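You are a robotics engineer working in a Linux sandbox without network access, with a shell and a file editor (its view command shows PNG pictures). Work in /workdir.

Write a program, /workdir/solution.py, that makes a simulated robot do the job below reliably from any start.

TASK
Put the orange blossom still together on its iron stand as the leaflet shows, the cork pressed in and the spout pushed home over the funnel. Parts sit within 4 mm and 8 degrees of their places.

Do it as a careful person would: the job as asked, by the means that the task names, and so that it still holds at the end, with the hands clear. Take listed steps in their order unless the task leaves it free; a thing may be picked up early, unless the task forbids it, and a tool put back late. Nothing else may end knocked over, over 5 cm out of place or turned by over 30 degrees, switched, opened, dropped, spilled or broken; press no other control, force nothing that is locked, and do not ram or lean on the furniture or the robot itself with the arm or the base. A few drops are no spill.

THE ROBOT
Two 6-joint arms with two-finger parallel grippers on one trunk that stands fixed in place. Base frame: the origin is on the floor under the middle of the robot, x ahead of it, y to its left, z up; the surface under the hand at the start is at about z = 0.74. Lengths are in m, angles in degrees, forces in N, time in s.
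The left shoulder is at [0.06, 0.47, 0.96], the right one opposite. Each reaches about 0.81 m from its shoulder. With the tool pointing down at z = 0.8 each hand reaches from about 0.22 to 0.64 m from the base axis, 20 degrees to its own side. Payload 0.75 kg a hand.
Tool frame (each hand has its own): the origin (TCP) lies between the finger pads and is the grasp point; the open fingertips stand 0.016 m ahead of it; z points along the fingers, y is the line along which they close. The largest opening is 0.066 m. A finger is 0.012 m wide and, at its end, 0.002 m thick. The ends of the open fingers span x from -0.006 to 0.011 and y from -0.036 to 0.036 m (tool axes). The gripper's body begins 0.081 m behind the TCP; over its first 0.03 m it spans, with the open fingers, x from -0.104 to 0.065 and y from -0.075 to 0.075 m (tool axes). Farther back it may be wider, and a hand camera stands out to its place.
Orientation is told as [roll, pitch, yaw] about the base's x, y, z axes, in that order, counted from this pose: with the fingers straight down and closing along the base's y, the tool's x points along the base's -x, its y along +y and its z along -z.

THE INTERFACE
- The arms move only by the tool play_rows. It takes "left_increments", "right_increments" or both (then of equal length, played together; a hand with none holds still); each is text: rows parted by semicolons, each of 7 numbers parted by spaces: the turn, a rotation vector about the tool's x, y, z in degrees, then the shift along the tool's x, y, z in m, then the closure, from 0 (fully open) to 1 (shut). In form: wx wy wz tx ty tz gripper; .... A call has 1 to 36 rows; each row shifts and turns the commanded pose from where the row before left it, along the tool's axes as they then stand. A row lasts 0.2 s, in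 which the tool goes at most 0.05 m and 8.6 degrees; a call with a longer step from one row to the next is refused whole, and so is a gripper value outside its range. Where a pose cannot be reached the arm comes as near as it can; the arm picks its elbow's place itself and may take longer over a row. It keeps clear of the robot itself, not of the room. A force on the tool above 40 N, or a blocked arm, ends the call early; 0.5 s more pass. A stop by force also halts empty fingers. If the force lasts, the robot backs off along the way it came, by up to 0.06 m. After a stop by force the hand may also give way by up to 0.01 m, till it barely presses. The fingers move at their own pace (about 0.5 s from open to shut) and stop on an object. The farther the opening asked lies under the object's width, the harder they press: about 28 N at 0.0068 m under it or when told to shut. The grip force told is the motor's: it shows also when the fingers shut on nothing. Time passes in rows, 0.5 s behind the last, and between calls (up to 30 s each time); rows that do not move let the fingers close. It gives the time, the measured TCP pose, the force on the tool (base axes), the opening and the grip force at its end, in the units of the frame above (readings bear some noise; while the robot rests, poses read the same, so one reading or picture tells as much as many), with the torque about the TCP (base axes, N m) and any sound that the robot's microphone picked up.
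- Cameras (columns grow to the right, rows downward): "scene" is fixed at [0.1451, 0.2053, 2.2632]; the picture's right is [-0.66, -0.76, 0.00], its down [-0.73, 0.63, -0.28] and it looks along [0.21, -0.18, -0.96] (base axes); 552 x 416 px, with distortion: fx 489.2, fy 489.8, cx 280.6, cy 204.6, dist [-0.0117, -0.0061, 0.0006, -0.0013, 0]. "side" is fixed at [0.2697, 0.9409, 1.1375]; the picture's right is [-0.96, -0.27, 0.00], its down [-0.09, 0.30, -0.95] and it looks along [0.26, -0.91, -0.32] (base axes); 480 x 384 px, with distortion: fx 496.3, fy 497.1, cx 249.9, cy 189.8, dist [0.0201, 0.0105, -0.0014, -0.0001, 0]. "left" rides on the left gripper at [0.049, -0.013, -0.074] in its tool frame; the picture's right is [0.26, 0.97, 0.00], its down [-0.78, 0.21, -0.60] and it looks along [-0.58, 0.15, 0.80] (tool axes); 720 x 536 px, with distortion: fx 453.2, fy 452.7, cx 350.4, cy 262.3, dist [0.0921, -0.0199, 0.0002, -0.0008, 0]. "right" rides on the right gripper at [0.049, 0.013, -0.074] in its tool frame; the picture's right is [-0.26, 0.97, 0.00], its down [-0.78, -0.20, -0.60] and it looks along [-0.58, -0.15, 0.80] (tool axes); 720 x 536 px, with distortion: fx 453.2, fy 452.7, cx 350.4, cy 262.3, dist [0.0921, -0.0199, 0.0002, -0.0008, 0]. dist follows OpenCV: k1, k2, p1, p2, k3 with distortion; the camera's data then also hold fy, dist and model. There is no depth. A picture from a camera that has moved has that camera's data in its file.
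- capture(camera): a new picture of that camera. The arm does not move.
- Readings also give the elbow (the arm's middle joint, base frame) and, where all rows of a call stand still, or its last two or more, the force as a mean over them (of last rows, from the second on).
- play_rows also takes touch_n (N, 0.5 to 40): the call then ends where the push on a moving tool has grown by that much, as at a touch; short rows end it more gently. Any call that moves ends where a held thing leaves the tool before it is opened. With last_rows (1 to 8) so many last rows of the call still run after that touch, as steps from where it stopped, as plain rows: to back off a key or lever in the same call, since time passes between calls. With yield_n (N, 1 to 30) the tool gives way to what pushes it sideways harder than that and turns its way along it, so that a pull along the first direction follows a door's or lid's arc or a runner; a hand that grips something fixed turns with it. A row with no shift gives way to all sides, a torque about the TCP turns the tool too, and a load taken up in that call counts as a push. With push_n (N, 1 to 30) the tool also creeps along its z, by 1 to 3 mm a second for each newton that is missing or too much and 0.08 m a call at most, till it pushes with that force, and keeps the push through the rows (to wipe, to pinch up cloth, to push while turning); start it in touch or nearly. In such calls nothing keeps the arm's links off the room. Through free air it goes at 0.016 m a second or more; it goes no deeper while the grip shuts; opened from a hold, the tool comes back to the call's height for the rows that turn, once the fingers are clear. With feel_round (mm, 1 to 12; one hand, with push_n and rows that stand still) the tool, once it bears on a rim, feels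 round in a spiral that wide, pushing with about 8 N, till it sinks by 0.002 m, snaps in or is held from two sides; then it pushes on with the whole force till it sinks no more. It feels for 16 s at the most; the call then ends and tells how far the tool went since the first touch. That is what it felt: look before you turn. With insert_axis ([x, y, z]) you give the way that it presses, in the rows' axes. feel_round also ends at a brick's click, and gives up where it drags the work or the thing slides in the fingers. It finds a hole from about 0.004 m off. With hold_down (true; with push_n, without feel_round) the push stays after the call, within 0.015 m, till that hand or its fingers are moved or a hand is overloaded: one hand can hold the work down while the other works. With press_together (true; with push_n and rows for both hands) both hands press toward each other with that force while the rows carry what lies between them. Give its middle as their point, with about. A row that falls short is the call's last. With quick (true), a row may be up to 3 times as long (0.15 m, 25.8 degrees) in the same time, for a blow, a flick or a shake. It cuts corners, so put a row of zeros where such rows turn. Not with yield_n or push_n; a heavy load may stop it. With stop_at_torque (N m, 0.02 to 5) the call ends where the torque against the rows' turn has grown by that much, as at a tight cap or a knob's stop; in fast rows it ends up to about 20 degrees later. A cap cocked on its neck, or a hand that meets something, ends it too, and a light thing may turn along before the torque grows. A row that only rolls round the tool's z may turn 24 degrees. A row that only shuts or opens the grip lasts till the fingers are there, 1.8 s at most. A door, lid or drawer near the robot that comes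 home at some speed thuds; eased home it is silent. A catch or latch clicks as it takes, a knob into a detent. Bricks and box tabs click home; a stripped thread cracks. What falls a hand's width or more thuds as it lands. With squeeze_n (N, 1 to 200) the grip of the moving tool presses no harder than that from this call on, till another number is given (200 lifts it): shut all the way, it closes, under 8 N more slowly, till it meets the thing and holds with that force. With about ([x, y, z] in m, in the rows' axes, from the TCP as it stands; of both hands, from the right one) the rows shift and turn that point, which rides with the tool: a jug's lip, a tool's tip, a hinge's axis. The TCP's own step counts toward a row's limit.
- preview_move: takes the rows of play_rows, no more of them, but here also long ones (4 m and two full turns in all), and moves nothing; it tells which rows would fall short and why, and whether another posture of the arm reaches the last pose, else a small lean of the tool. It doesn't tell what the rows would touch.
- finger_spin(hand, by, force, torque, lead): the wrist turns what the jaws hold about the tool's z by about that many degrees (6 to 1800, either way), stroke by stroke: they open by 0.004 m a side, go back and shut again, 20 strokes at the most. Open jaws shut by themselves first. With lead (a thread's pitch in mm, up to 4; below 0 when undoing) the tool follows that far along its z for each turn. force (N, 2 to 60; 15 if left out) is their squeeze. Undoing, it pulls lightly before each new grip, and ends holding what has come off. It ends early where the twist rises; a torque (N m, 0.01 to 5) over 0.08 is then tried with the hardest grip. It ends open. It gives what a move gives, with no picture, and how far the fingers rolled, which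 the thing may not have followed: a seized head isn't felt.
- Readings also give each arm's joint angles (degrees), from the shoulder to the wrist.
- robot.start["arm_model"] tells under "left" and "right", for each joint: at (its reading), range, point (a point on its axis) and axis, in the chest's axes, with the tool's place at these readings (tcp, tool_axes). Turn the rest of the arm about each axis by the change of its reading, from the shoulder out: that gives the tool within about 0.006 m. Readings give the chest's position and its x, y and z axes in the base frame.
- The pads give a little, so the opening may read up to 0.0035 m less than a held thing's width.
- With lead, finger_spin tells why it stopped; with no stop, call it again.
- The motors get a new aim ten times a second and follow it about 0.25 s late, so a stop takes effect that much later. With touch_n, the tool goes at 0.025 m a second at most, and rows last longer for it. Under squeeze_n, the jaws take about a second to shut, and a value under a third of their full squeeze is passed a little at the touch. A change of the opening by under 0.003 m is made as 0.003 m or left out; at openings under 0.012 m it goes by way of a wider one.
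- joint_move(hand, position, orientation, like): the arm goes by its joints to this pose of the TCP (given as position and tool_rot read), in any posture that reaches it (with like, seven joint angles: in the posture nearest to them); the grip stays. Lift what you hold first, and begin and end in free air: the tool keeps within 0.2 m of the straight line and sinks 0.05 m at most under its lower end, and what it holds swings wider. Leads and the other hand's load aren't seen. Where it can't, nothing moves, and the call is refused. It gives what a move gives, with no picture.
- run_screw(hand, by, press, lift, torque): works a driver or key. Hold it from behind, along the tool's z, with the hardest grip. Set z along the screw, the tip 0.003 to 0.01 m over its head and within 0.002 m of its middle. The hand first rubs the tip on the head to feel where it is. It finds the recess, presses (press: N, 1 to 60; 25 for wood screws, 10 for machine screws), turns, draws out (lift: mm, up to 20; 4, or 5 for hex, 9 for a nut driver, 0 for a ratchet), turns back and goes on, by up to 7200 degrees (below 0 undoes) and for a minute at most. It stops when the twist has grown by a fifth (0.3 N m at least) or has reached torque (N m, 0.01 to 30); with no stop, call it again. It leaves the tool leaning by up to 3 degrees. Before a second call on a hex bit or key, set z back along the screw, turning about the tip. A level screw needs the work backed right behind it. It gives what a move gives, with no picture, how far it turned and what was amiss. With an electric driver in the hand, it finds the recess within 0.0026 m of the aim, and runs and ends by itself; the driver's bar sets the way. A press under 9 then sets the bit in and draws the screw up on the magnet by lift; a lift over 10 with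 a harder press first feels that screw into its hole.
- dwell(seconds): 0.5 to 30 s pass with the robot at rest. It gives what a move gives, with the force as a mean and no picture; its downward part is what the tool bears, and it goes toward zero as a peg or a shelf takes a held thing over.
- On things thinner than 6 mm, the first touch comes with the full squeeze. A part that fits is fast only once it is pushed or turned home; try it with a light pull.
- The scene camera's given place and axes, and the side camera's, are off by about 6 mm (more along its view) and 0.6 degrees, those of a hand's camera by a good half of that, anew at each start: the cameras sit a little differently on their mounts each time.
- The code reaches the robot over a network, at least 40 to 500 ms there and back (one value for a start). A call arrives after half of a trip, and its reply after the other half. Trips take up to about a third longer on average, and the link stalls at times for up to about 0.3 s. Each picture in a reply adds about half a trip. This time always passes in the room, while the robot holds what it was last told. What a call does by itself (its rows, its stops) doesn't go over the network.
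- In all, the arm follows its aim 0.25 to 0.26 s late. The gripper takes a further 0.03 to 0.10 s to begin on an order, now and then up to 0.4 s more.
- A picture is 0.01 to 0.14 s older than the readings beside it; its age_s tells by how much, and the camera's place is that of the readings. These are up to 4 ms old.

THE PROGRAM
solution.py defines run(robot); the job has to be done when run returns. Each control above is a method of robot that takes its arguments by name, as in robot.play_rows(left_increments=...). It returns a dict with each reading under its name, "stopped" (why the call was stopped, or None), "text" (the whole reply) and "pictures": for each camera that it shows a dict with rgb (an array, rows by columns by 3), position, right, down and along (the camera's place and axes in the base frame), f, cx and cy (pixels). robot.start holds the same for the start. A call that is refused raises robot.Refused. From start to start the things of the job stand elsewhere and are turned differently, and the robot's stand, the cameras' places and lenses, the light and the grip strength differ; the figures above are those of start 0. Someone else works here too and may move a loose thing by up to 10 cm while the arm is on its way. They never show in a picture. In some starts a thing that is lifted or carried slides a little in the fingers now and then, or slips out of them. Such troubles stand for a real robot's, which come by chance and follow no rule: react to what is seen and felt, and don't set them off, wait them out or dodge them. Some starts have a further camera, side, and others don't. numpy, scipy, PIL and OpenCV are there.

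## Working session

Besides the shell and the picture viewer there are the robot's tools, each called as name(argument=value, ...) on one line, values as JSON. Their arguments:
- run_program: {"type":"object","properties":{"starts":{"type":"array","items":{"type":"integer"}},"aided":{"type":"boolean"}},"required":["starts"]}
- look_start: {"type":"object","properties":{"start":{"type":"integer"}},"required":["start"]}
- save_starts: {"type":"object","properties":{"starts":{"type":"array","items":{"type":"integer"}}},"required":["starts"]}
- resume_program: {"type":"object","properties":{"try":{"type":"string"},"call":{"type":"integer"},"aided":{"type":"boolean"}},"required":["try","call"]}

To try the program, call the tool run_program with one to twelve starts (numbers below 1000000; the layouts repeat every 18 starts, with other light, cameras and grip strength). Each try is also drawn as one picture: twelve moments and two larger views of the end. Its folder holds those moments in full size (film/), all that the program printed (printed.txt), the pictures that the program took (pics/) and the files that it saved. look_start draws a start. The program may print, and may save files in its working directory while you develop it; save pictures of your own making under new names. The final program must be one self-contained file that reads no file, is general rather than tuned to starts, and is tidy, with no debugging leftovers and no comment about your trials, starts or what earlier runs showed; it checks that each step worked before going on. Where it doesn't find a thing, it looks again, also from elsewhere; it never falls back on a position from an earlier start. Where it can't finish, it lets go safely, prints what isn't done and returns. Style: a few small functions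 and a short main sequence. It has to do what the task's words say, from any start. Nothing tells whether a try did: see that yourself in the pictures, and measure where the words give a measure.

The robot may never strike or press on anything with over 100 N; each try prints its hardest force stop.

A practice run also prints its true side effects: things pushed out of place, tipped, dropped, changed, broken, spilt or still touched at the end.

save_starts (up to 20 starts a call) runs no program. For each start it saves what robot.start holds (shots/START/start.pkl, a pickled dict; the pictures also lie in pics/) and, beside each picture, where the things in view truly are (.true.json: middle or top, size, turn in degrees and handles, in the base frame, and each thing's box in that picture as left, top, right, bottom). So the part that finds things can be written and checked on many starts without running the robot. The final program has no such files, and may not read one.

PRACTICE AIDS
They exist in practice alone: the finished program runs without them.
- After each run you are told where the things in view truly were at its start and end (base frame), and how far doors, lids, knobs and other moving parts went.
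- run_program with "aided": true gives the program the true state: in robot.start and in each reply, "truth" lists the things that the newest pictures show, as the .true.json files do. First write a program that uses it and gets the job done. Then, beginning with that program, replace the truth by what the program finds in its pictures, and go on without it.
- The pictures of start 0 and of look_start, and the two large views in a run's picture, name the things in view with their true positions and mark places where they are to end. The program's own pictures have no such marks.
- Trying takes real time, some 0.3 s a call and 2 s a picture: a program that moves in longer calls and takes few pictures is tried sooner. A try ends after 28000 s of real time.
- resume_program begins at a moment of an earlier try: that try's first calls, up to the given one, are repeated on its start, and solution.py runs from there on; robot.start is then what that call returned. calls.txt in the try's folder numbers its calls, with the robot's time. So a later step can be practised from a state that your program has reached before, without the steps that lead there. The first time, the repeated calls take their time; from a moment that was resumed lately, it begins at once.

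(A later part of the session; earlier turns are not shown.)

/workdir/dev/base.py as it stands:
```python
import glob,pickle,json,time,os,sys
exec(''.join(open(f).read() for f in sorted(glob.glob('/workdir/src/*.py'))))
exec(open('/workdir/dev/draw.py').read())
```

```bash
cd /workdir; cat src/i_plan.py src/j_hands.py
```

```text
# ---------------------------------------------------------------- choosing grips

# One carry of a part: with which arm and grip, and to which pose on which support (None for the table).
Leg = namedtuple("Leg", "ease arm grip support local", defaults=[None] * 4)
STANDOFF = mm(0, 0, -50)
TAKING, LEAVING = 0.028, 0.012   # how much wider than a part the fingers come, and at least go
EASY, DOABLE = 0.75, 0.2
DETOUR = 0.3                     # the ease that is lost by putting a part down on its way


def easiest(legs):
    return max(legs, key=lambda leg: leg.ease)


def ease_of(arm, tools, gap, room, weight=0, place=None):
    """How comfortably the arm holds each of the poses: 1 with all room it wants, 0 or less if it can't."""
    angles = arm.solve(tools)
    ease = np.minimum(arm.leeway(angles) / 16 + 0.15, 1)
    if weight:
        ease = np.minimum(ease, arm.reserve(angles, weight, place))
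    able = ease > 0.1
    if able.any():
        places, radii, wanted = arm.balls(angles[able], gap)
        ease[able] = np.minimum(ease[able], (room.around(places, radii) / wanted).min(1))
    return ease


def hand_room(arm, part, gap, floor=0):
    """For each grip, the share of the room wanted that the hand has from the part itself and from a floor."""
    balls = hand_balls(arm.side, gap)
    places = apply(part.at @ part.kind.grips, balls[:, :3])
    free = np.minimum(cKDTree(part.skin()).query(places, distance_upper_bound=0.1)[0], places[..., 2] - floor)
    return ((free - balls[:, 3]) / balls[:, 4]).min(1)


def under(places, radii):
    """Points on the outlines of balls as seen from above, at the height of their lowest point."""
    outline = turn(2, np.arange(0, 360, 15))[:, :3, 0] - UP
    return (places[..., None, :] + radii[:, None, None] * outline).reshape(-1, 3)


def loose_parts(bench):
    return [bench.parts[name] for name in ORDER if bench.parts[name].parent is None]


class Planner:
    """Finds how a part gets to its seat: in one carry, or by way of a place on the table."""

    def __init__(self, bench, part, skip=()):
        self.bench, self.part, self.grips, self.support = bench, part, part.kind.grips, bench.parts[part.kind.support]
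        self.room, self.seat = Room(bench, [part, *skip]), self.support.at @ part.kind.seat
        self.turns, self.weight = 36 if part.round else 1, WEIGHTS.get(part.name, 0)
        self.wide, self.narrow = np.minimum(part.kind.width / 1000 + np.array([TAKING, LEAVING]), WIDEST)
        self.clear = {arm: hand_room(arm, part, (self.wide + self.narrow) / 2) for arm in bench.arms}
        entry = self.seat[:3, :3] @ part.kind.entry[:3, 3]
        self.taking = {arm: self.ease(arm, part.at, self.wide) for arm in bench.arms}
        self.seating = {arm: self.ease(arm, self.seat, self.narrow, way=entry + 0.03 * unit(entry)) for arm in bench.arms}

    def ease(self, arm, at, gap, usable=True, way=0.04 * UP, lifting=True):
        """For each usable grip, the ease of coming to the part at this pose and of taking it that way from there."""
        ease = np.where(usable & (self.clear[arm] > DOABLE), np.minimum(self.clear[arm], 1), -1.0)
        for shift, back in ((0.0015 * UP, UPRIGHT), (0, STANDOFF), (way, UPRIGHT), (0, mm(0, 0, -20))):
            left = ease > 0.1
            if left.any():
                tools = shifted(at, shift) @ self.grips[left] @ back
                ease[left] = np.minimum(ease[left], ease_of(arm, tools, gap, self.room, lifting * self.weight, at[:3, 3]))
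        return ease

    def any_turn(self, ease):
        """Grips that differ only by a turn of a round part are as good as the best of them."""
        return np.tile(ease.reshape(self.turns, -1).max(0), self.turns)

    def leg(self, arm, taking, leaving, support, local):
        """The best carry by one arm, from the ease of each grip at both ends."""
        start, whim = self.any_turn(taking), 1 + 0.2 * self.bench.whim(len(taking))
        lean = 1 + self.grips[:, :3, 2] @ local[2, :3]
        last = np.argmax(np.minimum(start, leaving) * whim + 0.1 * (start + leaving) - 0.25 * lean)
        styles = len(taking) // self.turns
        first = last % styles + styles * np.argmax((taking * whim)[last % styles::styles])
        grip = self.grips[first]
        return Leg(min(taking[first], leaving[last]), arm, grip, support, local @ self.grips[last] @ inv(grip))

    def to_table(self, at):
        """The best carry to a pose on the table."""
        return easiest(self.leg(arm, ease, self.ease(arm, at, self.narrow, self.any_turn(ease) > DOABLE), None, at)
                       for arm, ease in self.taking.items())

    def to_seat(self, at):
        """The best carry from a pose to the seat."""
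        return easiest(self.leg(arm, self.ease(arm, at, self.wide, self.any_turn(ease) > DOABLE), ease,
                                self.support, self.part.kind.seat) for arm, ease in self.seating.items())

    def places(self, keep_off=()):
        """Poses on free spots of the table: near, roomy ones on the side of the part's seat first."""
        part, (low, high) = self.part, self.bench.top
        rest = part.kind.rests[int(part.name == "spout" and part.at[2, 1] < 0)]
        skin = apply(rest, part.shape.skin)
        footprint = thinned(filled(skin[ConvexHull(skin[:, :2]).vertices] * (1, 1, 0), 3), 0.012)
        x, y, yaw = grid(*(np.arange(a, b, 0.015) for a, b in zip(low, high)), range(0, 360, 360 if part.round else 30))
        turned = pose(np.c_[x, y, 0 * x + TABLE]) @ turn(2, yaw)
        points = apply(turned, footprint)[..., :2]
        taken = np.vstack([filled(other, 4) for other in self.room.skins]
                          + [off[off[:, 2] < TABLE + skin[:, 2].max()] for off in keep_off])
        free = cKDTree(thinned(taken[:, :2], 0.004)).query(points, distance_upper_bound=0.05)[0].min(1)
        usable = np.flatnonzero((free > 0.012) & ((points > low + 0.005) & (points < high)).all((1, 2)))
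        side = -1 if part.name in ("cooler", "cork", "lid") else 1
        away = np.linalg.norm(turned[:, :2, 3] - shoulder(side)[:2], axis=1)
        cost = np.hypot(x - part.at[0, 3], y - part.at[1, 3]) - 4 * np.minimum(free, 0.05) + 3 * np.maximum(away - 0.56, 0)
        usable = usable[np.argsort(cost[usable] + 0.03 * self.bench.whim(len(usable)))]
        return turned[usable[distinct(x[usable] // 0.04, y[usable] // 0.04, yaw[usable])]] @ rest

    def staging(self, worth, keep_off=()):
        """The carry to the first place that is easy to get to and worth enough, else to the best one."""
        best = Leg(-1)
        enough = min(EASY, *(0.9 * max(ease.max() for ease in end.values()) for end in (self.taking, self.seating)))
        for count, at in enumerate(self.places(keep_off)):
            leg = self.to_table(at)
            if leg.ease > max(best.ease, 0):
                best = easiest([best, leg._replace(ease=min(leg.ease, worth(at)))])
            if best.ease >= max(enough - count / 4000, DOABLE):
                break
        return best

    def plan(self):
        """The first carry of the easiest way to the seat."""
        direct = self.to_seat(self.part.at)
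        if direct.ease > np.clip(max(ease.max() for ease in self.taking.values()) - DETOUR, DOABLE, 0.35):
            return direct
        staged = self.staging(lambda at: self.to_seat(at).ease)
        return staged if staged.ease > direct.ease + (DETOUR if direct.ease > DOABLE else 0.05) else direct

    def foresight(self):
        """The planner for the time when the stand is in place, and all earlier parts are on it."""
        bench, before = self.bench, self.bench.doubt.save()
        bench.parts["stand"].local = bench.berth
        for name in ORDER[:ORDER.index(self.part.name)]:
            bench.parts[name].put(bench.parts[KINDS[name].support], KINDS[name].seat, 0)
        later = Planner(bench, self.part, loose_parts(bench))
        bench.doubt.restore(before)
        return later

    def aside(self, keep_off=()):
        """The carry to a spot from where the part can go on to its seat later, or at least to the other hand now."""
        later, now = self.foresight(), copy.copy(self)
        now.seating = self.seating = later.seating
        return self.staging(lambda at: max(later.to_seat(at).ease, now.to_seat(at).ease - DETOUR, DOABLE + 0.01), keep_off)

    def resting(self, arm):
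        """Where the arm can put down the part that it holds."""
        def ease(at):
            tools = at @ np.array([arm.grip, arm.grip @ STANDOFF])
            return ease_of(arm, tools, self.narrow, self.room, self.weight, at[:3, 3]).min()
        places = (at @ turn(2, yaw) for at in self.places() for yaw in range(0, 360, 30 if self.part.round else 360))
        best = Leg(0)
        for at in places:
            best = easiest([best, Leg(ease(at), local=at)])
            if best.ease > EASY:
                break
        if best.local is None:
            raise Trouble(f"there is no room to put the {self.part.name} down")
        return best.local

    def roomiest(self):
        """Of the grips that also fit on the table, the one that is easiest at the seat."""
        legs = []
        for arm, ease in self.seating.items():
            ease = np.minimum(ease, self.any_turn(hand_room(arm, self.part, self.wide, TABLE)))
            legs.append(Leg(ease.max(), arm, self.grips[ease.argmax()]))
        return easiest(legs)

    def hindrances(self):
        """The loose parts that leave the hand too little room at the seat, and the points that it needs."""
        loose = [part for part in loose_parts(self.bench) if part is not self.part]
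        ease, arm, grip, *_ = Planner(self.bench, self.part, loose).roomiest()
        places, radii, wanted = arm.balls(arm.solve(self.seat @ grip @ np.array([UPRIGHT, STANDOFF])), self.narrow)
        near = [part for part in loose if ((cKDTree(part.skin()).query(places)[0] - radii) / wanted).min() < 0.7]
        return near if self.roomiest().ease < 0.6 * ease else [], [under(places, radii + wanted)]

    def drag(self):
        """The pull that brings the part near enough to lift it, unless it is: arm, grip, track and parts in the way."""
        part, arm = self.part, self.bench.arms[int(self.part.at[1, 3] < 0)]
        start = self.ease(arm, part.at, self.wide, lifting=False)
        if max(ease.max() for ease in self.taking.values()) >= min(0.4, 0.7 * start.max()):
            return None
        others = [other for other in self.bench.parts.values() if other is not part]
        pins, best = (part.at @ self.grips)[:, :3, 3] - part.at[:3, 3], (-np.inf, None)
        for far, off in zip(*grid(np.arange(0.04, 0.19, 0.02), range(-60, 61, 15))):
            way = level(heading(shoulder(arm.side) - part.middle()) + off)
            track = shifted(part.at, np.outer(np.linspace(0, far, 7), way))
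            lane = cKDTree(apply(track[1:], thinned(part.shape.skin, 0.008)).reshape(-1, 3))
            swept = [other for other in others if lane.query(other.skin(), distance_upper_bound=0.02)[0].min() < 0.014]
            if set(swept) <= set(loose_parts(self.bench)):
                end = np.minimum(self.ease(arm, track[3], self.narrow, start > 0.1, lifting=False),
                                 self.ease(arm, track[-1], self.narrow, start > 0.1))
                merit = start + np.minimum(end, EASY) + 3 * pins @ way - DETOUR * len(swept) - far
                merit[end < DOABLE] = -np.inf
                if merit.max() > best[0]:
                    best = (merit.max(), (arm, self.grips[merit.argmax()], track, swept))
        return best[1]


# ---------------------------------------------------------------- finding, taking and leaving parts

def missing(bench):
    return [bench.parts[name] for name in ("stand", *ORDER) if bench.parts[name].lost]


def survey(bench, least=0):
    """Looks for the parts that are lost, in so many pictures at least: first where they were, then all over the table."""
    spots = [(*part.middle()[:2], 0.38) for part in missing(bench) if part.middle()[2] > 0]
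    for x, reach, ys in ((0.4, 0.45, (0.5, 0.25, 0.02)), (0.32, 0.34, (0.1, 0.33)), (0.6, 0.45, (0.5, 0.25, 0.02)),
                         (0.47, 0.33, (0.02, 0.2, 0.38, 0.56))):
        spots += [(x, y * side, reach) for side in (1, -1) for y in ys]
    bench.surveyed = False
    try:
        for count, (x, y, reach) in enumerate(spots):
            if missing(bench) or count < least:
                arm = bench.arms[int(y < 0)]
                bench.park(bench.other(arm))
                bench.watch(arm, np.array([x, y, TABLE]), reach, 70)
                bench.look(arm)
    finally:
        bench.surveyed = True
    if missing(bench):
        raise Trouble(f"the {missing(bench)[0].name} can't be found")


def misfit(part, at):
    """How far a part is off a pose: its middle across and along the vertical, and its turn where that shows."""
    off = part.middle() - apply(at, part.shape.middle)
    return norm(off[:2]), off[2], max(angle(part.at[:3, i], at[:3, i]) for i in ((2,) if part.round else (0, 2)))


def inspect(bench, part):
    """Finds a part on the table afresh and from close by, till two findings agree."""
    for _ in range(3):
        survey(bench)
        before, arm = part.at, bench.arms[int(part.middle()[1] < 0)]
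        along = [heading(way * before[:3, 0]) for way in (1, -1) if part.name == "cooler"]
        bench.park(bench.other(arm))
        bench.watch(arm, part.middle(), 0.2 + 1.3 * part.shape.radius, 55, along)
        part.lost = True
        if part not in bench.look(arm):
            part.lost = False
            part.lost = part not in bench.look(arm, SURE)
        across, _, turned = misfit(part, before)
        if not part.lost and across < 0.012 and turned < 12:
            return
    raise Trouble(f"it isn't clear how the {part.name} lies")


def review(bench, part):
    """Looks at a part on the still from several sides; tells whether it showed from two."""
    bearings = [heading(part.at[:3, 0]) + side for side in (-90, 90) if part.name == "spout"]
    reach, steepness, shown = 0.16 + 1.3 * part.shape.radius, 65 if part.name == "sieve" else 25, 0
    for arm in 2 * bench.arms:
        bearings.append(bench.watch(arm, part.middle(), reach, steepness, bearings[-2:]))
        shown += part in bench.look(arm, (FAIR + SURE) / 2)
        if shown == 2:
            return True
    return False


def sight(bench, arm, part):
    """Makes sure that a part is still where it was, and finds its place more exactly."""
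    before = part.at
    if part not in bench.look(arm) or misfit(part, before)[0] > 0.02:
        raise Trouble(f"the {part.name} isn't where it was")


def take(bench, arm, part, grip):
    """Closes the hand on a part."""
    bench.park(bench.other(arm))
    arm.opening = min(part.kind.width / 1000 + TAKING, WIDEST)
    bench.travel(arm, part.at @ grip @ STANDOFF)
    sight(bench, arm, part)
    bench.move({arm: part.at @ grip @ mm(0, 0, -24)}, 0.01, 0.003, tries=2)
    sight(bench, arm, part)
    bench.move({arm: part.at @ grip @ mm(0, 0, -8)}, 0.006)
    bench.move({arm: part.at @ grip}, within=0.002, tries=3)
    bench.grip(arm, 0)
    arm.hold(part, grip)
    if not arm.holds():
        raise Trouble(f"the fingers missed the {part.name}")


def way_out(bench, part):
    """The shift that takes a part out of its seat if it is in it, else up."""
    seat = bench.parts[part.kind.support].at @ part.kind.seat
    entry, off = seat[:3, :3] @ part.kind.entry[:3, 3], (part.at - seat)[:3, 3]
    way = unit(entry)
    if norm(np.cross(off, way)) < 0.015 and -0.01 < off @ way < norm(entry) + 0.01:
        return entry + (0.025 - off @ way) * way
    return 0.03 * UP


def lift(bench, arm):
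    """Lifts the part just taken, and sees how it hangs in the fingers."""
    bench.move({arm: shifted(arm.tool.at, way_out(bench, arm.held))}, 0.006, 0.008, tries=3)
    arm.free_sag = arm.sag
    arm.tool.loosen(WOBBLE)
    if not arm.holds():
        raise Trouble(f"the {arm.held.name} didn't come along")
    bench.look(arm)


def let_go(bench, arm, support):
    """Leaves the part to its support: opens the fingers as wide as there is room, and draws back."""
    part = arm.held
    part.put(support, inv(support.at) @ part.at if support else part.at, spread(2, (1.5, 1.5, 0 if part.round else 2)))
    arm.held, part.fallen = None, False
    arm.tool.loosen(WOBBLE)
    gaps = np.minimum(part.kind.width / 1000 + np.linspace(LEAVING, TAKING, 3), WIDEST)
    room, tools = Room(bench, [part]), arm.tool.at @ np.array([UPRIGHT, STANDOFF])
    bench.grip(arm, max(gaps, key=lambda gap: min(ease_of(arm, tools, gap, room).min(), 0.7) + 5 * gap))
    back_off(bench, arm)


def back_off(bench, arm):
    """Draws the fingers back from what lies between them."""
    arm.learn(np.zeros(6))
    tool = arm.tool.at
    rise = 0.012 * (UP - tool[2, 1] * tool[:3, 1])
    corners = np.array([tool, shifted(tool @ mm(0, 0, -6), rise), shifted(tool @ STANDOFF, rise)])
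    bench.follow({arm: strung(arm.solve(corners), 0.008)})


def set_down(bench, arm, at):
    """Puts the held part down on the table."""
    bench.travel(arm, shifted(at, 0.04 * UP) @ arm.grip)
    arm.pad.loosen(SLIP / 2)
    bench.look(arm)
    bench.move({arm: shifted(at, 0.01 * UP) @ arm.grip}, 0.008, 0.003, tries=2)
    for height in (0.003, -0.003, -0.003):
        bench.move({arm: shifted(at, height * UP) @ arm.grip}, 0.003)
    let_go(bench, arm, None)
    bench.look(arm)


def pull(bench, arm, part, grip, track):
    """Slides a part along a track on the table."""
    take(bench, arm, part, grip)
    for at in (*track[1:], track[-1]):
        bench.move({arm: at @ grip}, 0.006)
    bench.relax(arm)
    let_go(bench, arm, None)
```

```bash
cd /workdir; cat src/k_seat.py src/m_main.py
```

```text
# ---------------------------------------------------------------- seating parts

HARDEST = 36   # N, as the motors tell it
TIP = mm(4, 0, 16)


def ideal(part):
    """A part's pose if it and all under it sat just in the middle of their seats."""
    return ideal(part.parent) @ part.kind.seat if part.parent else part.at


def displaced(bench):
    """Whether the stand is still empty, and has left the place to which it was brought."""
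    stand = bench.parts["stand"]
    return bench.parts[ORDER[0]].parent is not stand and (stand.lost or misfit(stand, bench.berth)[0] > 0.025)


class Seating:
    """Brings a held part into its seat, under the other hand's camera."""

    def __init__(self, bench, leg):
        self.bench, self.leg, self.arm, self.helper, self.part = bench, leg, leg.arm, bench.other(leg.arm), leg.arm.held
        entry = self.part.kind.seat[:3, :3] @ self.part.kind.entry[:3, 3]
        self.way, self.depth, self.bearings = unit(entry), norm(entry), []
        self.end = 0.001 if self.part.name == "cork" else -0.002   # the cork is pressed home later

    def target(self, off):
        """The part's pose that far short of its seat. Once inside, it leans to the side where the still's axis is."""
        support = self.leg.support
        stacked = off < self.depth - 0.003 and not self.part.kind.seat[:2, 3].any()
        inward = np.clip((ideal(support) - support.at)[:3, 3], -0.0012, 0.0012) * (1, 1, 0)
        return shifted(support.at @ pose(off * self.way) @ self.leg.local, stacked * inward)

    def offset(self):
        """How far the part's foot is short of its seat and beside the way to it, and how far the part is turned."""
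        along = (apply(inv(self.leg.support.at), self.part.at[:3, 3]) - self.leg.local[:3, 3]) @ self.way
        return along, norm((self.part.at - self.target(along))[:3, 3]), misfit(self.part, self.target(0))[2]

    def advance(self, off, pace=0.003):
        self.bench.move({self.arm: self.target(off) @ self.arm.grip}, pace)

    def watch(self, off):
        """Takes the other hand's camera to a new view of the part's foot."""
        reach = 0.15 + 1.3 * self.part.shape.radius
        self.bearings.append(self.bench.watch(self.helper, self.target(off)[:3, 3], reach, 25, self.bearings[-2:]))

    def look(self, slip=SLIP / 4):
        """Finds the part and its support with both hands' cameras, allowing for a slide in the fingers."""
        stand, seen = self.bench.parts["stand"], []
        for more in (1, 4, 10):
            if self.part not in seen:
                self.arm.pad.loosen(slip * more)
            elif more > 1:
                stand.loosen(more * spread((2, 2, 0), (0, 0, 1)))
            seen = self.bench.look(self.helper) + self.bench.look(self.arm)
            if not self.arm.holds():
                raise Trouble(f"the {self.part.name} has left the fingers")
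            if displaced(self.bench):
                raise Trouble("the stand isn't where it was")
            if self.part in seen and (self.leg.support in seen or self.leg.support.parent in seen):
                return
        raise Trouble(f"the {self.part.name} doesn't show over its seat")

    def line_up(self):
        """Holds the part just off its entry, as seen from two sides."""
        for off, slip in ((0.018, SLIP / 2), (0.007, SLIP / 4)):
            self.watch(self.depth + off)
            self.look(slip)
            self.advance(self.depth + off, 0.006)
        for _ in range(5):
            self.look()
            along, across, turned = self.offset()
            if across < 0.0014 and along < self.depth + 0.009 and turned < 2.5:
                break
            self.advance(self.depth + 0.005)
        self.arm.free_sag = self.arm.sag

    def lower(self):
        """Moves the part in by short steps, till it goes no farther."""
        stuck = 0
        for _ in range(30):
            before = self.offset()[0]
            self.advance(max(before - (0.006 if before > self.depth - 0.008 else 0.01), self.end))
            stuck = stuck + 1 if before - self.offset()[0] < 0.0015 else 0
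            if stuck == 2 or self.offset()[0] < self.end + 0.0007:
                break
        self.arm.tool.loosen(WOBBLE / 2)

    def rise(self, off):
        self.bench.relax(self.arm)
        way = self.leg.support.at[:3, :3] @ self.way
        self.bench.move({self.arm: shifted(self.arm.tool.at, way * (off - self.offset()[0]))}, within=0.003, tries=2)

    def true_enough(self, attempt):
        """Whether the part lies well enough in its seat, asking less with each attempt."""
        _, across, turned = self.offset()
        swung = abs(heading((inv(self.target(0)) @ self.part.at)[:3, 0])) * (self.part.name == "cooler")
        return self.bench.snapped and self.part.name == "cork" or (
            across < 0.002 + 0.0005 * attempt and turned < 3.5 + 0.5 * attempt and swung < 1 + 0.5 * attempt)

    def run(self):
        """Seats the part and lets it go once it is seen to sit; tells whether it still shows then."""
        self.bench.travel(self.arm, self.target(self.depth + 0.04) @ self.arm.grip)
        self.line_up()
        for attempt in range(5):
            self.lower()
            self.look(SLIP / 2)
            home = self.offset()[0] < max(self.end + 0.003, 0.0025)
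            if home and self.true_enough(attempt):
                let_go(self.bench, self.arm, self.leg.support)
                settle(self.leg.support)
                return self.part in self.bench.look(self.helper) + self.bench.look(self.arm)
            self.rise(0.005 if home else self.depth + 0.016)
            if not home:
                self.line_up()
        raise Trouble(f"the {self.part.name} doesn't go into its seat")


def sits(bench, part, slack=0):
    """Whether a part is in its seat."""
    support = bench.parts[part.kind.support]
    across, height, turned = misfit(part, support.at @ part.kind.seat)
    widest = 0.0027 if part.name == "spout" else 0.0035
    return part.parent is support and across < widest + slack and abs(height) < 0.004 and turned < 6.5


def settle(part):
    """Takes a part in its seat and those under it to stand square, but perhaps nudged a little."""
    if part.parent is None:
        return part.loosen(spread((1, 1, 0), (0, 0, 0.5)))
    settle(part.parent)
    seat, middle = part.kind.seat, part.shape.middle
    shift = np.clip(apply(part.local, middle) - apply(seat, middle), -0.003, 0.003) * (1, 1, 0)
    yaw = 0 if part.round else heading(part.local[:3, 0])
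    unsure = spread((1.2, 1.2, 0.4), (0.15, 0.15, 0 if part.round else 1.5))
    part.put(part.parent, shifted(seat @ turn(2, yaw), shift), spread(1.5, 4) if part.name == "spout" else unsure)


def carry(bench, part, leg):
    """Takes a part to the end of a leg; tells whether it was seen in its seat then."""
    if leg.ease < 0.1:
        raise Trouble(f"no hand can carry the {part.name}")
    take(bench, leg.arm, part, leg.grip)
    lift(bench, leg.arm)
    return Seating(bench, leg).run() if leg.support else set_down(bench, leg.arm, leg.local)


def make_ready(bench, part):
    """Finds a part on the table, and slides it nearer if it is too heavy to lift at arm's length."""
    inspect(bench, part)
    drag = Planner(bench, part).drag()
    if drag:
        arm, grip, track, swept = drag
        for other in swept:
            persist(bench, put_aside, other, [apply(track, part.shape.skin * (1, 1, 0)).reshape(-1, 3)])
        pull(bench, arm, part, grip, track)
        inspect(bench, part)


def put_aside(bench, part, keep_off=()):
    make_ready(bench, part)
    carry(bench, part, Planner(bench, part).aside(keep_off))
    return True


def sort_out(bench, part):
    """While the still isn't yet in the way, moves a part to where one hand can later take it to its seat."""
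    ease = Planner(bench, part).foresight().to_seat(part.at).ease
    if ease > 0.35 or Planner(bench, part).aside().ease < ease + 0.15:
        return True
    return not put_aside(bench, part)


def found_seated(bench, part):
    """Has a close look at a part that may be on its support already; tells whether it sits."""
    settle(part.parent)
    part.loosen(spread(3, 3))
    if not review(bench, part):
        give_up_for_lost(part)
    return sits(bench, part)


def bring(bench, part):
    """Makes room at a part's seat and carries it there, or a stage nearer; tells whether it sits."""
    survey(bench)
    if displaced(bench):
        persist(bench, shift_stand, bench.parts["stand"])
    hindering, keep_off = Planner(bench, part).hindrances()
    for other in hindering:
        persist(bench, put_aside, other, keep_off)
    if part.parent is None:
        make_ready(bench, part)
    return carry(bench, part, Planner(bench, part).plan()) and sits(bench, part)


def fit(bench, part):
    """Tries to get a part into its seat; tells whether it sits."""
    seated = part.parent and found_seated(bench, part) or bring(bench, part)
    if seated:
        settle(part)
    return seated


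def press_down(bench, arm):
    """Pushes down harder and harder, till something snaps home or gives way."""
    start, arm.free_sag = arm.tool.at, arm.sag
    for _ in range(45):
        sunk = (start - arm.tool.at)[2, 3]
        if bench.snapped or sunk > 0.014 or abs(arm.force[2]) > HARDEST:
            break
        bench.move({arm: shifted(start, -(sunk + 0.003) * UP)}, 0.002)
    bench.relax(arm)
    bench.move({arm: shifted(arm.tool.at, 0.04 * UP)}, 0.008)


def press_cork(bench, cork):
    """Presses the cork home from above, with the fingertips; tells whether it has snapped in."""
    if bench.snapped:
        return True
    if bench.troubles:
        persist(bench, fit, cork)
    tools = mm(0, 0, 27) @ pointing(*grid(range(0, 360, 15), (0, 10, 20, 30), (0, 180))) @ inv(TIP)
    room = Room(bench, [cork])
    eases = {arm: np.minimum(*(ease_of(arm, cork.at @ mm(0, 0, z) @ tools, 0.03, room) for z in (0, 40)))
             - 0.5 * tools[:, 2, 2] + 0.05 * bench.whim(len(tools)) for arm in bench.arms}
    arm = max(eases, key=lambda arm: eases[arm].max())
    tool = tools[eases[arm].argmax()]
    bench.park(bench.other(arm))
    arm.opening = 0.03
    bench.travel(arm, cork.at @ mm(0, 0, 40) @ tool)
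    sight(bench, arm, cork)
    bench.move({arm: cork.at @ mm(0, 0, 14) @ tool}, 0.008, 0.003, tries=2)
    sight(bench, arm, cork)
    bench.grip(arm, 0.004)
    bench.move({arm: cork.at @ mm(0, 0, 5) @ tool}, within=0.002, tries=3)
    press_down(bench, arm)
    settle(cork)
    if not bench.snapped:
        raise Trouble("the cork didn't snap home")
    return True


# ---------------------------------------------------------------- when something goes wrong

def give_up_for_lost(part):
    """Takes a part to have fallen on the table, somewhere under where it was."""
    part.put(None, shifted(part.at, (TABLE - part.skin()[:, 2].min()) * UP), 0)
    part.lost = part.fallen = True


def mourn(bench, part):
    """Allows for a part that has left the fingers: it may lie in or on its seat if it was over that."""
    support = bench.parts.get(part.kind.support)
    if support and misfit(part, support.at @ part.kind.seat)[0] < 0.02 + 0.5 * part.shape.radius:
        part.put(support, part.kind.seat, spread((8, 8, 5), (6, 6, 0 if part.round else 10)))
    else:
        give_up_for_lost(part)


def put_back(bench, arm):
    """Gets rid of a held part: leaves it where it rests, else puts it down on the table."""
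    part, support = arm.held, bench.parts.get(arm.held.kind.support)
    across, height, turned = misfit(part, support.at @ part.kind.seat) if support else (np.inf,) * 3
    if across < 0.006 and height < 0.004 and turned < 10:
        let_go(bench, arm, support)
    elif support is None or part.skin()[:, 2].min() < TABLE + 0.006:
        let_go(bench, arm, None)
    else:
        if Room(bench, [part]).around(part.skin(), 0).min() < 0.01:
            lift(bench, arm)
        set_down(bench, arm, Planner(bench, part).resting(arm))


def free_hands(bench):
    """Gets both hands empty and clear of what they were at."""
    for arm in bench.arms:
        if arm.holds():
            bench.relax(arm)
            put_back(bench, arm)
        elif arm.held or arm.opening < WIDEST:
            if arm.held:
                mourn(bench, arm.held)
            arm.held = None
            bench.relax(arm)
            bench.grip(arm, max(arm.opening, arm.gap + LEAVING))
            back_off(bench, arm)
    return True


def persist(bench, step, *details):
    """Repeats a step till it tells that it is done, and sorts out what goes wrong meanwhile."""
    before, tidy, why = bench.troubles, True, "it doesn't come out right"
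    for _ in range(10):
        try:
            if not tidy:
                free_hands(bench)
            tidy = True
            if step(bench, *details):
                bench.troubles = before
                return
        except Trouble as trouble:
            bench.troubles, tidy, why = bench.troubles + 1, False, trouble
            print(f"Trying again: {why}.")
    raise Failure(why)


# ---------------------------------------------------------------- the job

def get_ready(bench):
    """Learns how the cameras sit, and where everything lies."""
    if not bench.troubles:
        for arm in bench.arms:
            bench.calibrate(arm)
    survey(bench, 6)
    return True


def look_over(bench):
    """Checks the finished still, and seats again what has shifted and carries nothing; tells whether all sits."""
    parts = [bench.parts[name] for name in ORDER]
    for part in parts:
        part.loosen(spread(1.5, 1))
    if not review(bench, parts[-1]):
        persist(bench, fit, parts[-1])
    for part in parts:
        if part.name in ("lid", "funnel", "spout") and not sits(bench, part):
            persist(bench, fit, part)
            return False
        if not sits(bench, part, 0.001):
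            raise Trouble(f"the {part.name} doesn't sit well")
    return True


def withdraw(bench):
    for arm in bench.arms:
        arm.opening = WIDEST
        bench.park(arm)
    return True


def run(robot):
    bench = Bench(robot)
    steps = [("finding the parts", get_ready), ("placing the stand", shift_stand, bench.parts["stand"])]
    steps += [(f"laying out the {name}", sort_out, bench.parts[name]) for name in ("cork", "bottle", "funnel", "spout")]
    for name in ORDER:
        steps.append((f"seating the {name}", fit, bench.parts[name]))
        if name == "cork":
            steps.append(("pressing the cork in", press_cork, bench.parts[name]))
    steps.append(("the last check", look_over))
    try:
        while steps:
            persist(bench, *steps[0][1:])
            del steps[0]
    except Failure as why:
        print(f"Giving up: {why}. Not done: {', '.join(step[0] for step in steps)}.")
    try:
        persist(bench, free_hands) if steps else None
        persist(bench, withdraw)
    except Failure as why:
        print(f"The hands could not be drawn clear: {why}.")
```

```bash
cd /workdir; cat src/l_stand.py; cat dev/hook.py
```

```text
# ---------------------------------------------------------------- sliding the stand to where both arms reach it

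BOILER_AT, STAND_HEADING = 0.48 - 0.035j, np.radians(85)   # places on the table are complex numbers here
GYRATION = 0.075                                           # of the stand's friction on the table
# Ways of shifting the stand, as arrays over many of them: its place and heading so far, the cost, which
# parts it sweeps, and for each pull the arm, the grip, and the places and headings along it.
Ways = namedtuple("Ways", "place yaw cost swept arms grips places yaws")


def some(ways, which):
    return Ways(*(values[which] for values in ways))


def stand_poses(place, yaw):
    return pose(np.stack([place.real, place.imag, np.full(place.shape, TABLE)], -1)) @ turn(2, np.degrees(yaw))


def pulled(place, yaw, pin, stroke, steps=10):
    """The places and headings of the stand while a pin on it is pulled straight."""
    track = [(place, yaw)]
    for _ in range(steps):
        lever = pin * np.exp(1j * yaw)
        yaw = yaw + (lever.conj() * stroke / steps).imag / (GYRATION ** 2 + abs(lever) ** 2)
        place = place + lever + stroke / steps - pin * np.exp(1j * yaw)
        track.append((place, yaw))
    return (np.stack(values, -1) for values in zip(*track))


class Shifting:
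    """Searches for the fewest pulls that bring the stand into place, with the fewest parts to put aside."""

    def __init__(self, bench, fixed):
        self.bench, self.stand, self.rng = bench, bench.parts["stand"], np.random.default_rng(bench.troubles)
        self.others = [part for part in bench.parts.values() if part is not self.stand and not part.lost]
        self.spots = np.array([complex(*part.middle()[:2]) for part in self.others])
        self.radii = np.array([np.percentile(np.linalg.norm((part.skin() - part.middle())[:, :2], axis=1), 98) for part in self.others])
        self.tops = np.array([part.skin()[:, 2].max() for part in self.others])
        self.late = np.array([part.name in ORDER[-3:] for part in self.others])
        self.fixed = np.array([part.name in fixed for part in self.others])
        self.bother = 0.7 + 1.5 * ((self.tops > TABLE + 0.06) & ~self.late)
        x = self.stand.skin()[:, 0]
        self.limits = min(bench.top[0][0], x.min() - 0.005), max(bench.top[1][0], x.max() + 0.005)
        self.grips = self.stand.kind.grips
        self.usable = [np.flatnonzero(hand_room(arm, self.stand, 0.025, TABLE) > 0.4) for arm in bench.arms]

    def gaps(self, place, yaw):
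        """The room between the stand and each of the other things."""
        q = (self.spots - place[..., None]) * np.exp(-1j * yaw[..., None])
        x = np.clip(q.real, -0.1, 0.1)
        return np.hypot(q.real - x, np.maximum(abs(q.imag) - 0.0257 + 0.0816 * x, 0)) - 0.0295 - self.radii

    def misplacement(self, ways):
        off = ways.place + SEATS[0] / 1000 * np.exp(1j * ways.yaw) - BOILER_AT
        return (off.real / 0.025) ** 2 + (off.imag / 0.035) ** 2 + (wrap(np.degrees(ways.yaw - STAND_HEADING)) / 20) ** 2

    def in_the_way(self, ways):
        """The parts that are swept, or would be left too near a seat."""
        big, small = (ways.place + x / 1000 * np.exp(1j * ways.yaw) for x in SEATS)
        crowding = (abs(self.spots - big[..., None]) < 0.15) | (abs(self.spots - small[..., None]) < self.radii + 0.06) & self.late
        return (ways.swept | crowding) & ~self.fixed

    def reaches(self, arms, tools):
        """Whether each arm gets through its row of poses, with no joint swinging round on the way."""
        left, right = self.bench.arms
        angles = np.where(arms[:, None, None], right.solve(tools), left.solve(tools))
        return (left.leeway(angles) > 6).all(1) & (abs(np.diff(angles, axis=1)) < 60).all((1, 2))

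    def within_limits(self, places, yaws):
        corners = np.array([-0.1 - 0.034j, -0.1 + 0.034j, 0.1 - 0.018j, 0.1 + 0.018j])
        x = (places[..., None] + np.exp(1j * yaws)[..., None] * corners).real
        return (x.min((1, 2)) - 0.03 > self.limits[0]) & (x.max((1, 2)) + 0.03 < self.limits[1])

    @staticmethod
    def hands(tools):
        """Balls that hold the hand, with room to spare, as it comes, pulls and leaves: their places and radii."""
        hand = hand_balls(0, 0.03)[np.r_[1:FINGER_BALLS:3, FINGER_BALLS:FINGER_BALLS + 11]]
        return apply(np.concatenate([tools, tools[:, [0, -1]] @ STANDOFF], 1), hand[:, :3]), hand[:, 3] + 0.7 * hand[:, 4] + 0.004

    def sweeps(self, places, yaws, tools):
        """Which of the other things the stand or the hand would come too near in each pull."""
        gaps, margin = self.gaps(places, yaws), 0.008 + 0.08 * abs(places - places[:, :1])[..., None]
        swept = (gaps < np.minimum(gaps[:, :1] - 0.002, margin)).any(1)
        balls, room = self.hands(tools)
        flat = balls[..., :2] @ (1, 1j)
        for k, (spot, radius, top) in enumerate(zip(self.spots, self.radii, self.tops)):
            swept[:, k] |= ((abs(flat - spot) < radius + room) & (balls[..., 2] < top + room)).any((1, 2))
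        return swept

    def random_pulls(self, ways, count):
        """Pulls that start from the ways and head more or less for the goal: which way, arm, grip, pin and stroke."""
        rng, i, arms = self.rng, self.rng.integers(len(ways.cost), size=2 * count), np.repeat((0, 1), count)
        grips = np.concatenate([rng.choice(usable, count) for usable in self.usable])
        able = self.reaches(arms, (stand_poses(ways.place[i], ways.yaw[i]) @ self.grips[grips])[:, None])
        i, arms, grips = (np.repeat(values[able], 3) for values in (i, arms, grips))
        pins = (self.grips @ PAD)[grips, :2, 3] @ (1, 1j)
        direct = BOILER_AT + (pins - SEATS[0] / 1000) * np.exp(1j * STAND_HEADING) - ways.place[i] - pins * np.exp(1j * ways.yaw[i])
        stray = rng.choice((0.012, 0.03, 0.1), len(i))
        return i, arms, grips, pins, direct * (1 - 8 * stray * rng.random(len(i))) + stray * (rng.normal(size=(len(i), 2)) @ (1, 1j))

    def extend(self, ways):
        """Many ways that are one pull longer."""
        i, arms, grips, pins, strokes = self.random_pulls(ways, 20000)
        places, yaws = pulled(ways.place[i], ways.yaw[i], pins, strokes)
        tools = stand_poses(places[:, ::5], yaws[:, ::5]) @ self.grips[grips, None]
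        able = self.reaches(arms, tools) & self.within_limits(places, yaws)
        i, arms, grips, strokes, places, yaws, tools = (values[able] for values in (i, arms, grips, strokes, places, yaws, tools))
        swept = ways.swept[i] | self.sweeps(places, yaws, tools)
        history = (np.concatenate([old[i], new[:, None]], 1) for old, new in zip(ways[4:], (arms, grips, places, yaws)))
        longer = Ways(places[:, -1], yaws[:, -1], ways.cost[i] + 1 + 2 * abs(strokes), swept, *history)
        return some(longer, ~(swept & self.fixed).any(1))

    def plan(self):
        """The best way found, as a single one of Ways."""
        at, none = self.stand.at, np.zeros((1, 0), int)
        ways = Ways(np.array([complex(*at[:2, 3])]), np.radians([heading(at[:3, 0])]), np.zeros(1),
                    np.zeros((1, len(self.others)), bool), none, none, np.zeros((1, 0, 11)), np.zeros((1, 0, 11)))
        found = []
        for pulls in range(6):
            total = ways.cost + self.misplacement(ways) + self.in_the_way(ways) @ self.bother
            found += [(total[i], some(ways, i)) for i in np.argsort(total)[:1]]
            if not len(total) or pulls == 5 or min(cost for cost, _ in found) < pulls + 1.2:
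                return min(found, key=lambda way: way[0])[1]
            ways = some(ways, np.argsort(ways.cost + 0.6 * np.sqrt(self.misplacement(ways)) + 0.7 * ways.swept @ self.bother))
            ways = self.extend(some(ways, distinct(ways.place.real // 0.015, ways.place.imag // 0.015, ways.yaw // 0.15)[:300]))

    def keep_off(self, way):
        """Points where no part should be put."""
        outline = thinned(self.stand.shape.skin, 0.015) * 1.1
        tracks = stand_poses(np.append(way.places, way.place), np.append(way.yaws, way.yaw))
        hands = self.hands(stand_poses(way.places, way.yaws) @ self.grips[way.grips, None])
        seats = apply(tracks[-1], [(x / 1000, 0, 0) for x in SEATS])
        return [apply(tracks, outline * (1, 1, 0)).reshape(-1, 3), under(*hands), under(seats, np.array([0.13, 0.055]))]

    def blocking(self, way):
        """The parts to put aside, the tallest first."""
        return sorted(itertools.compress(self.others, self.in_the_way(way)), key=lambda part: -part.skin()[:, 2].max())

    def stuck(self, way):
        """The names of those among them for which there is no room."""
        before, names = self.bench.doubt.save(), []
        for part in self.blocking(way):
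            leg = Planner(self.bench, part).aside(self.keep_off(way))
            if leg.ease < DOABLE:
                names.append(part.name)
            else:
                part.local = leg.local
        self.bench.doubt.restore(before)
        return names


def plan_shift(bench):
    """The way of the stand, the parts to put aside first, and where they must not go."""
    fixed = [*BLOCKS]
    while True:
        shifting = Shifting(bench, fixed)
        way = shifting.plan()
        bench.berth = stand_poses(way.place, way.yaw)
        stuck = shifting.stuck(way)
        if not stuck:
            return way, shifting.blocking(way), shifting.keep_off(way)
        fixed += stuck


def shift_stand(bench, stand):
    """Clears the stand's way and gives it one pull; tells whether it is in place."""
    inspect(bench, stand)
    way, blocking, keep_off = plan_shift(bench)
    for part in blocking:
        persist(bench, put_aside, part, keep_off)
    if len(way.arms):
        track = stand_poses(way.places[0], way.yaws[0])
        pull(bench, bench.arms[way.arms[0]], stand, stand.kind.grips[way.grips[0]], track)
    return not len(way.arms)
import pickle,time,base64,zlib,traceback
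np.set_printoptions(precision=1,suppress=True,linewidth=200,sign=' ')
_print=print
class Dev:
    limit=1200; step=0; skip=0; depth=0; troubles=[]; calls=0; pics=0; t0=time.time(); truth={}; clock=0; f=open('log.txt','w'); tape=[]; force={}; errs={}
def log(*a):
    _print('%3d %4.0f'%(Dev.calls,Dev.clock),*a,file=Dev.f,flush=True)
class Rec:
    def __init__(s,r): s.r=r; s.start=r.start; s.Refused=r.Refused
    def __getattr__(s,n):
        def f(**k):
            d=getattr(s.r,n)(**k); Dev.calls+=1; Dev.clock=d.get('clock',Dev.clock)
            if 'truth' in d and n=='capture': Dev.truth={TRUE_NAMES[t['name']]:t for t in (d['truth']['things'] if isinstance(d['truth'],dict) else d['truth']) if t['name'] in TRUE_NAMES}
            for h in('left','right'):
                if h+'_contact_force' in d: Dev.force[h]=np.array(d[h+'_contact_force'])
            for key in d:
                if 'sound' in key or 'heard' in key: log('SOUND',key,d[key])
            if d.get('stopped'): log('STOP',d['stopped'])
            Dev.last=d; Dev.tape.append(('reply',Dev.calls,n,k,{a:v for a,v in d.items() if a not in('pictures','text','truth')}))
            if Dev.calls>Dev.limit: raise SystemError('call limit')
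            return d
        return f
def snapshot(b):
    T=b.doubt.things
    return dict(P=b.doubt.P.astype('f8'),things=[(T.index(t.parent) if t.parent else None,t.local) for t in T],lost={k:p.lost for k,p in b.parts.items()},
        arms=[dict(aim=a.aim,sag=a.sag,free_sag=a.free_sag,slack=a.slack,opening=a.opening,gap=a.gap,held=a.held and a.held.name,read=a.joints.read) for a in b.arms],
        top=getattr(b,'top',None),surveyed=b.surveyed,calls=Dev.calls,pics=Dev.pics,step=Dev.step,snapped=b.snapped,berth=b.berth,fallen={k:p.fallen for k,p in b.parts.items()})
def revive(b,s):
    while len(b.doubt.things)<len(s['things']): Thing(b.doubt)
    T=b.doubt.things; b.doubt.P=s['P'].copy()
    for t,(p,l) in zip(T,s['things']): t.parent,t.local=(None if p is None else T[p]),l
    for k,v in s['lost'].items(): b.parts[k].lost=v
    for a,d in zip(b.arms,s['arms']):
        d=dict(d); a.joints.read=d.pop('read'); h=d.pop('held'); a.held=h and b.parts[h]; a.__dict__.update(d)
    b.top=s['top']; b.surveyed=s['surveyed']; Dev.calls=s['calls']; Dev.pics=s['pics']; Dev.skip=s['step']; b.snapped=s['snapped']; b.berth=s['berth']
    for k,v in s['fallen'].items(): b.parts[k].fallen=v
def mark(b,name):
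    pickle.dump(snapshot(b),open('snap_%04d.pkl'%Dev.calls,'wb')); log('=====',name); name in('end','inspect') and pickle.dump(Dev.tape,open('tape.pkl','wb'))
def _hook(b,arm,view,scores,shown,lost):
    Dev.pics+=1; sc=b.scenery(arm)
    im=overlay(view,sc[:-1],sc); nm=lambda t:getattr(t,'name','f')
    txt=' '.join('%s %.2f'%(nm(t)[:5],s) for t,s in scores.items())+''.join(' +'+p.name for p in lost if not p.lost)
    label(im,'%d %s '%(Dev.calls,arm.name[0])+txt); cv2.imwrite('o%04d.jpg'%Dev.calls,im,[1,85])
    extra=''
    if any(p.lost for p in lost): extra+=' LOST '+','.join(p.name for p in lost if p.lost)
    Dev.errs.update({k:1000*(b.parts[k].middle()-apply(b.parts[k].at,b.parts[k].shape.middle)+apply(b.parts[k].at,np.array(CENTRES[k])/1000)-t['centre']) for k,t in Dev.truth.items() if not b.parts[k].lost})
    p=getattr(Dev,'part',None)
    if p is not None and p.name in Dev.truth and not p.lost:
        t=Dev.truth[p.name]; extra+=' | err %s tilt %.1f/%.1f'%(Dev.errs[p.name],angle(p.at[:3,2],UP),t['tilt'])
        if p.name in('cooler','spout','stand'): extra+=' yaw %.1f/%.1f'%(heading(p.at[:3,0]),t['yaw'])
        s=p.kind.support
        if s in Dev.errs and norm((p.middle()-b.parts[s].middle())[:2])<0.16:
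            extra+=' rel %s'%(Dev.errs[p.name]-Dev.errs[s])
    if p is not None and p.kind.support and not p.lost:
        o=p.middle()-apply(b.parts[p.kind.support].at@p.kind.seat,p.shape.middle)
        if norm(o)<0.1: extra+=' off %s'%(1000*o)
    for a in b.arms:
        if a.held is not None: c=change(PAD,a.pad.local); extra+=' pad %s'%np.r_[c[:3]*1000,np.degrees(c[3:])]
    log('look',arm.name[0],txt+extra)
    pic=Dev.last['pictures'][arm.name]; cam=pose(pic['position'],np.c_[pic['right'],pic['down'],pic['along']])
    Dev.tape.append(('look',Dev.calls,arm.name,view.lens.at,{k:p.at for k,p in b.parts.items() if not p.lost},[f.at for a in b.arms for f in a.fingers],sc[-1].balls,
        {k:v for k,v in pic.items() if k!='rgb'},cam,links(arm.side,arm.joints.read)[6],{nm(t):s for t,s in scores.items()},Dev.truth,[a.held and a.held.name for a in b.arms]))
    cv2.imwrite('r%04d.png'%Dev.calls,pic['rgb'][:,:,::-1])
Bench.hook=_hook
def _wrap(cls,name,after=None,before=None):
    f=getattr(cls,name) if cls else globals()[name]
    def g(*a,**k):
        if before: before(*a,**k)
        r=f(*a,**k)
        if after: after(r,*a,**k)
        return r
    if cls: setattr(cls,name,g)
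    else: globals()[name]=g
def _followed(r,b,paths,**k):
  for arm,path in paths.items():
    want=b.arms and arm.joints.parent.at@links(arm.side,path[-1])[6]@arm.tool.local; c=change(want,arm.tool.at)
    log('  go',arm.name[0],len(path),'at',np.round(arm.tool.at[:3,3]*1000).astype(int),'miss',c[:3]*1000,'%.1fd'%np.degrees(norm(c[3:])),'sag',arm.sag,'F',arm.force,'gap %.1f'%(arm.gap*1000))
_wrap(Bench,'follow',_followed)
def _played(r,b,paths,**k):
    for a,p in paths.items(): Dev.tape.append(('play',Dev.calls,a.name,joints_for(a.side,a.aim),a.joints.read.copy(),np.array(p)-a.joints.local,a.held and a.held.name,Dev.force[a.name],Dev.clock))
_wrap(Bench,'play',_played)
_wrap(Bench,'grip',lambda r,b,arm,*a,**k:log('grip',arm.name[0],'gap %.1f'%(arm.gap*1000),'force',Dev.last[arm.name+'_gripper_force']))
def _carry(b,part,leg):
    Dev.part=part
    if leg.arm is None: return log('LEG none')
    T=part.at@leg.grip; E=(leg.support.at if leg.support else UPRIGHT)@leg.local@leg.grip
    log('LEG',part.name,leg.arm.name,'ease %.2f'%leg.ease,'to',leg.support.name if leg.support else leg.local[:2,3]*1000,'tilt %.0f az %.0f -> tilt %.0f az %.0f'%(angle(T[:3,2],-UP),heading(T[:3,2]),angle(E[:3,2],-UP),heading(E[:3,2])))
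_wrap(None,'carry',None,_carry)
for _n in('take','set_down','let_go','inspect','free_hands','review'): _wrap(None,_n,None,lambda b,*a,_n=_n,**k:mark(b,_n))
for _n in('press_down','press_cork','look_over'): _wrap(None,_n,None,lambda b,*a,_n=_n,**k:mark(b,_n))
for _n in('run','lower','rise'): _wrap(Seating,_n,None,lambda s,*a,_n=_n,**k:mark(s.bench,'seat.'+_n))
_wrap(Seating,'look',lambda r,s,*a:log('offset %.1f %.1f turned %.1f'%tuple(np.array(s.offset())*(1000,1000,1))))
def _part(b,p,*a): Dev.part=p
_wrap(None,'inspect',None,_part)
def _sat(r,b,p,*a):
    if p.parent: log('SITS',p.name,r,'%.1f %.1f %.1f'%tuple(np.array(misfit(p,b.parts[p.kind.support].at@p.kind.seat))*(1000,1000,1)))
_wrap(None,'sits',_sat)
def _pull(b,arm,part,grip,track):
    Dev.part=part; log('LEG pull',part.name,arm.name,*['%s %.0f'%(1000*t[:2,3],heading(t[:3,0])) for t in track[[0,-1]]])
_wrap(None,'pull',None,_pull)
def print(*a):
    log(*a); Dev.troubles.append(str(a[0]))
_persist=persist
def persist(b,step,*details):
    if Dev.depth==0:
        Dev.step+=1
        if Dev.step<Dev.skip: return
        if Dev.step==Dev.skip and any(a.held for a in b.arms): free_hands(b)
    def guarded(b,*d):
        if d: Dev.part=d[0]
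        try: return step(b,*d)
        except (Trouble,Failure,SystemError): raise
        except Exception as e: log('BUG',traceback.format_exc()); raise Trouble('BUG %r'%e)
    log('STEP',step.__name__,*[d.name for d in details[:1]]); Dev.depth+=1
    try: _persist(b,guarded,*details)
    finally: Dev.depth-=1
_init=Bench.__init__
def _begin(b,robot):
    _init(b,robot); Dev.bench=b
    if 'SNAP' in globals(): revive(b,pickle.loads(zlib.decompress(base64.b64decode(SNAP[min(SNAP,key=lambda t:abs(t-robot.start['clock']))]))))
Bench.__init__=_begin
_run=run
def run(robot):
    try: _run(Rec(robot))
    except Exception: log(traceback.format_exc()); _print(traceback.format_exc()[-200:])
    mark(Dev.bench,'end'); _print(Dev.calls,'calls',len(Dev.troubles),'troubles',*[t[:120] for t in Dev.troubles if t.startswith('Giv')])
```

```bash
cd /workdir; sleep 240; cat /tmp/f0.txt /tmp/f1.txt; cat dev/t37.py; tail -3 /tmp/fk0/log.txt /tmp/fk9/log.txt
```

```text
nel','spout'): persist(b,sort_out,b.parts[name])
                                                   ~~~~~~~^^^^^^^^^^^^^^^^^^^^^^^^^^
  File "<string>", line 115, in persist
  File "<string>", line 2145, in persist
Failure: it doesn't come out right

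0 calls 273 rows 1988 288s []
9 calls 383 rows 3467 143s []
exec(open('/workdir/dev/base.py').read()); exec(open('/workdir/dev/fake.py').read())
os.makedirs('/tmp/fk%s'%sys.argv[1],exist_ok=True); os.chdir('/tmp/fk%s'%sys.argv[1])
exec(open('/workdir/dev/hook.py').read())
def look(s,arm,least=0):
    for p in s.parts.values(): p.lost=False
    return list(s.parts.values())
Bench.look=look; Arm.holds=lambda s:s.held is not None
_ho=Arm.hold
def hold(s,part,grip): _ho(s,part,inv(part.at)@s.tool.at)
Arm.hold=hold
def learn(s,moved): s.sag=np.zeros(6)
Arm.learn=learn; PLAY[:]=1e-6
_pd=press_down
def press_down(b,arm): _pd(b,arm); b.snapped=True
mark=lambda *a:None
_pr=print
def print(*a):
    _pr(*a)
    if len(Dev.troubles)<4: pickle.dump(snapshot(b),open('/tmp/fs_%d_%d.pkl'%(n,len(Dev.troubles)),'wb'))
    if len(Dev.troubles)>3: raise SystemError
_tr=Bench.travel
def travel(s,arm,tool):
    pickle.dump((arm.name,tool),open('/tmp/ft_%d_%d.pkl'%(n,len(Dev.troubles)+1),'wb')); _tr(s,arm,tool)
Bench.travel=travel
for n in map(int,sys.argv[1:]):
    b=known(n); b.robot=Rec(b.robot); t0=time.time(); Dev.calls=0; Dev.troubles=[]; log('LAYOUT',n)
    try:
        persist(b,shift_stand,b.parts['stand'])
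        for name in('cork','bottle','funnel','spout'): persist(b,sort_out,b.parts[name])
        for name in ORDER:
            persist(b,fit,b.parts[name])
            if name=='cork': persist(b,press_cork,b.parts[name])
        persist(b,look_over); persist(b,withdraw)
    except Exception: _print(traceback.format_exc()[-250:])
    _print(n,'calls',Dev.calls,'rows',b.robot.r.rows,'%.0fs'%(time.time()-t0),Dev.troubles[:4],flush=True)tail: option used in invalid context -- 3
```

```bash
cd /workdir; grep -E "LAYOUT|STEP|LEG|Trying" /tmp/fk0/log.txt | cut -c1-170 | head -70
```

```text
  0    0 LAYOUT 0
  0    0 STEP shift_stand stand
  2    0 STEP put_aside funnel
  4    0 LEG funnel left ease 1.00 to [ 491.  285.] tilt 10 az -92 -> tilt 10 az 90
 18    0 STEP put_aside sieve
 19    0 LEG sieve left ease 0.50 to [ 581.  315.] tilt 0 az 3 -> tilt 0 az 90
 32    0 STEP put_aside spout
 34    0 LEG spout left ease 0.60 to [ 353.8  185.3] tilt 30 az -104 -> tilt 30 az 60
 49    0 LEG pull stand right [606. -96.] -112 [ 566.4 -103.5] -140
 70    0 LEG pull stand right [ 566.4 -103.5] -140 [537.9 -16.4] 145
 90    0 LEG pull stand right [537.9 -16.4] 145 [ 472.5   26.6] 94
111    0 STEP sort_out cork
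111    0 STEP sort_out bottle
113    0 LEG bottle right ease 0.63 to [ 566.   60.] tilt 60 az 60 -> tilt 60 az 30
127    0 STEP sort_out funnel
127    0 STEP sort_out spout
129    0 LEG spout left ease 0.21 to [ 353.8  140.3] tilt 0 az 48 -> tilt 0 az -120
143    0 LEG spout left ease 0.21 to [ 388.2  189.7] tilt 0 az 10 -> tilt 0 az 60
158    0 LEG spout left ease 0.21 to [ 420.7  220.8] tilt 0 az -60 -> tilt 0 az 30
172    0 LEG spout left ease 0.21 to [ 390.2  274.7] tilt 0 az -49 -> tilt 0 az 120
186    0 LEG spout left ease 0.21 to [ 391.  227.] tilt 0 az -88 -> tilt 0 az -90
201    0 LEG spout left ease 0.21 to [ 420.7  250.8] tilt 0 az -106 -> tilt 0 az 30
216    0 LEG spout left ease 0.21 to [ 390.2  274.7] tilt 0 az -120 -> tilt 0 az 120
230    0 LEG spout left ease 0.21 to [ 381.  313.] tilt 0 az -126 -> tilt 0 az 90
244    0 LEG spout left ease 0.21 to [ 411.8  250.3] tilt 0 az -127 -> tilt 0 az -60
259    0 LEG spout left ease 0.21 to [ 390.2  274.7] tilt 0 az -133 -> tilt 0 az 120
  0    0 LAYOUT 1
  0    0 STEP shift_stand stand
```

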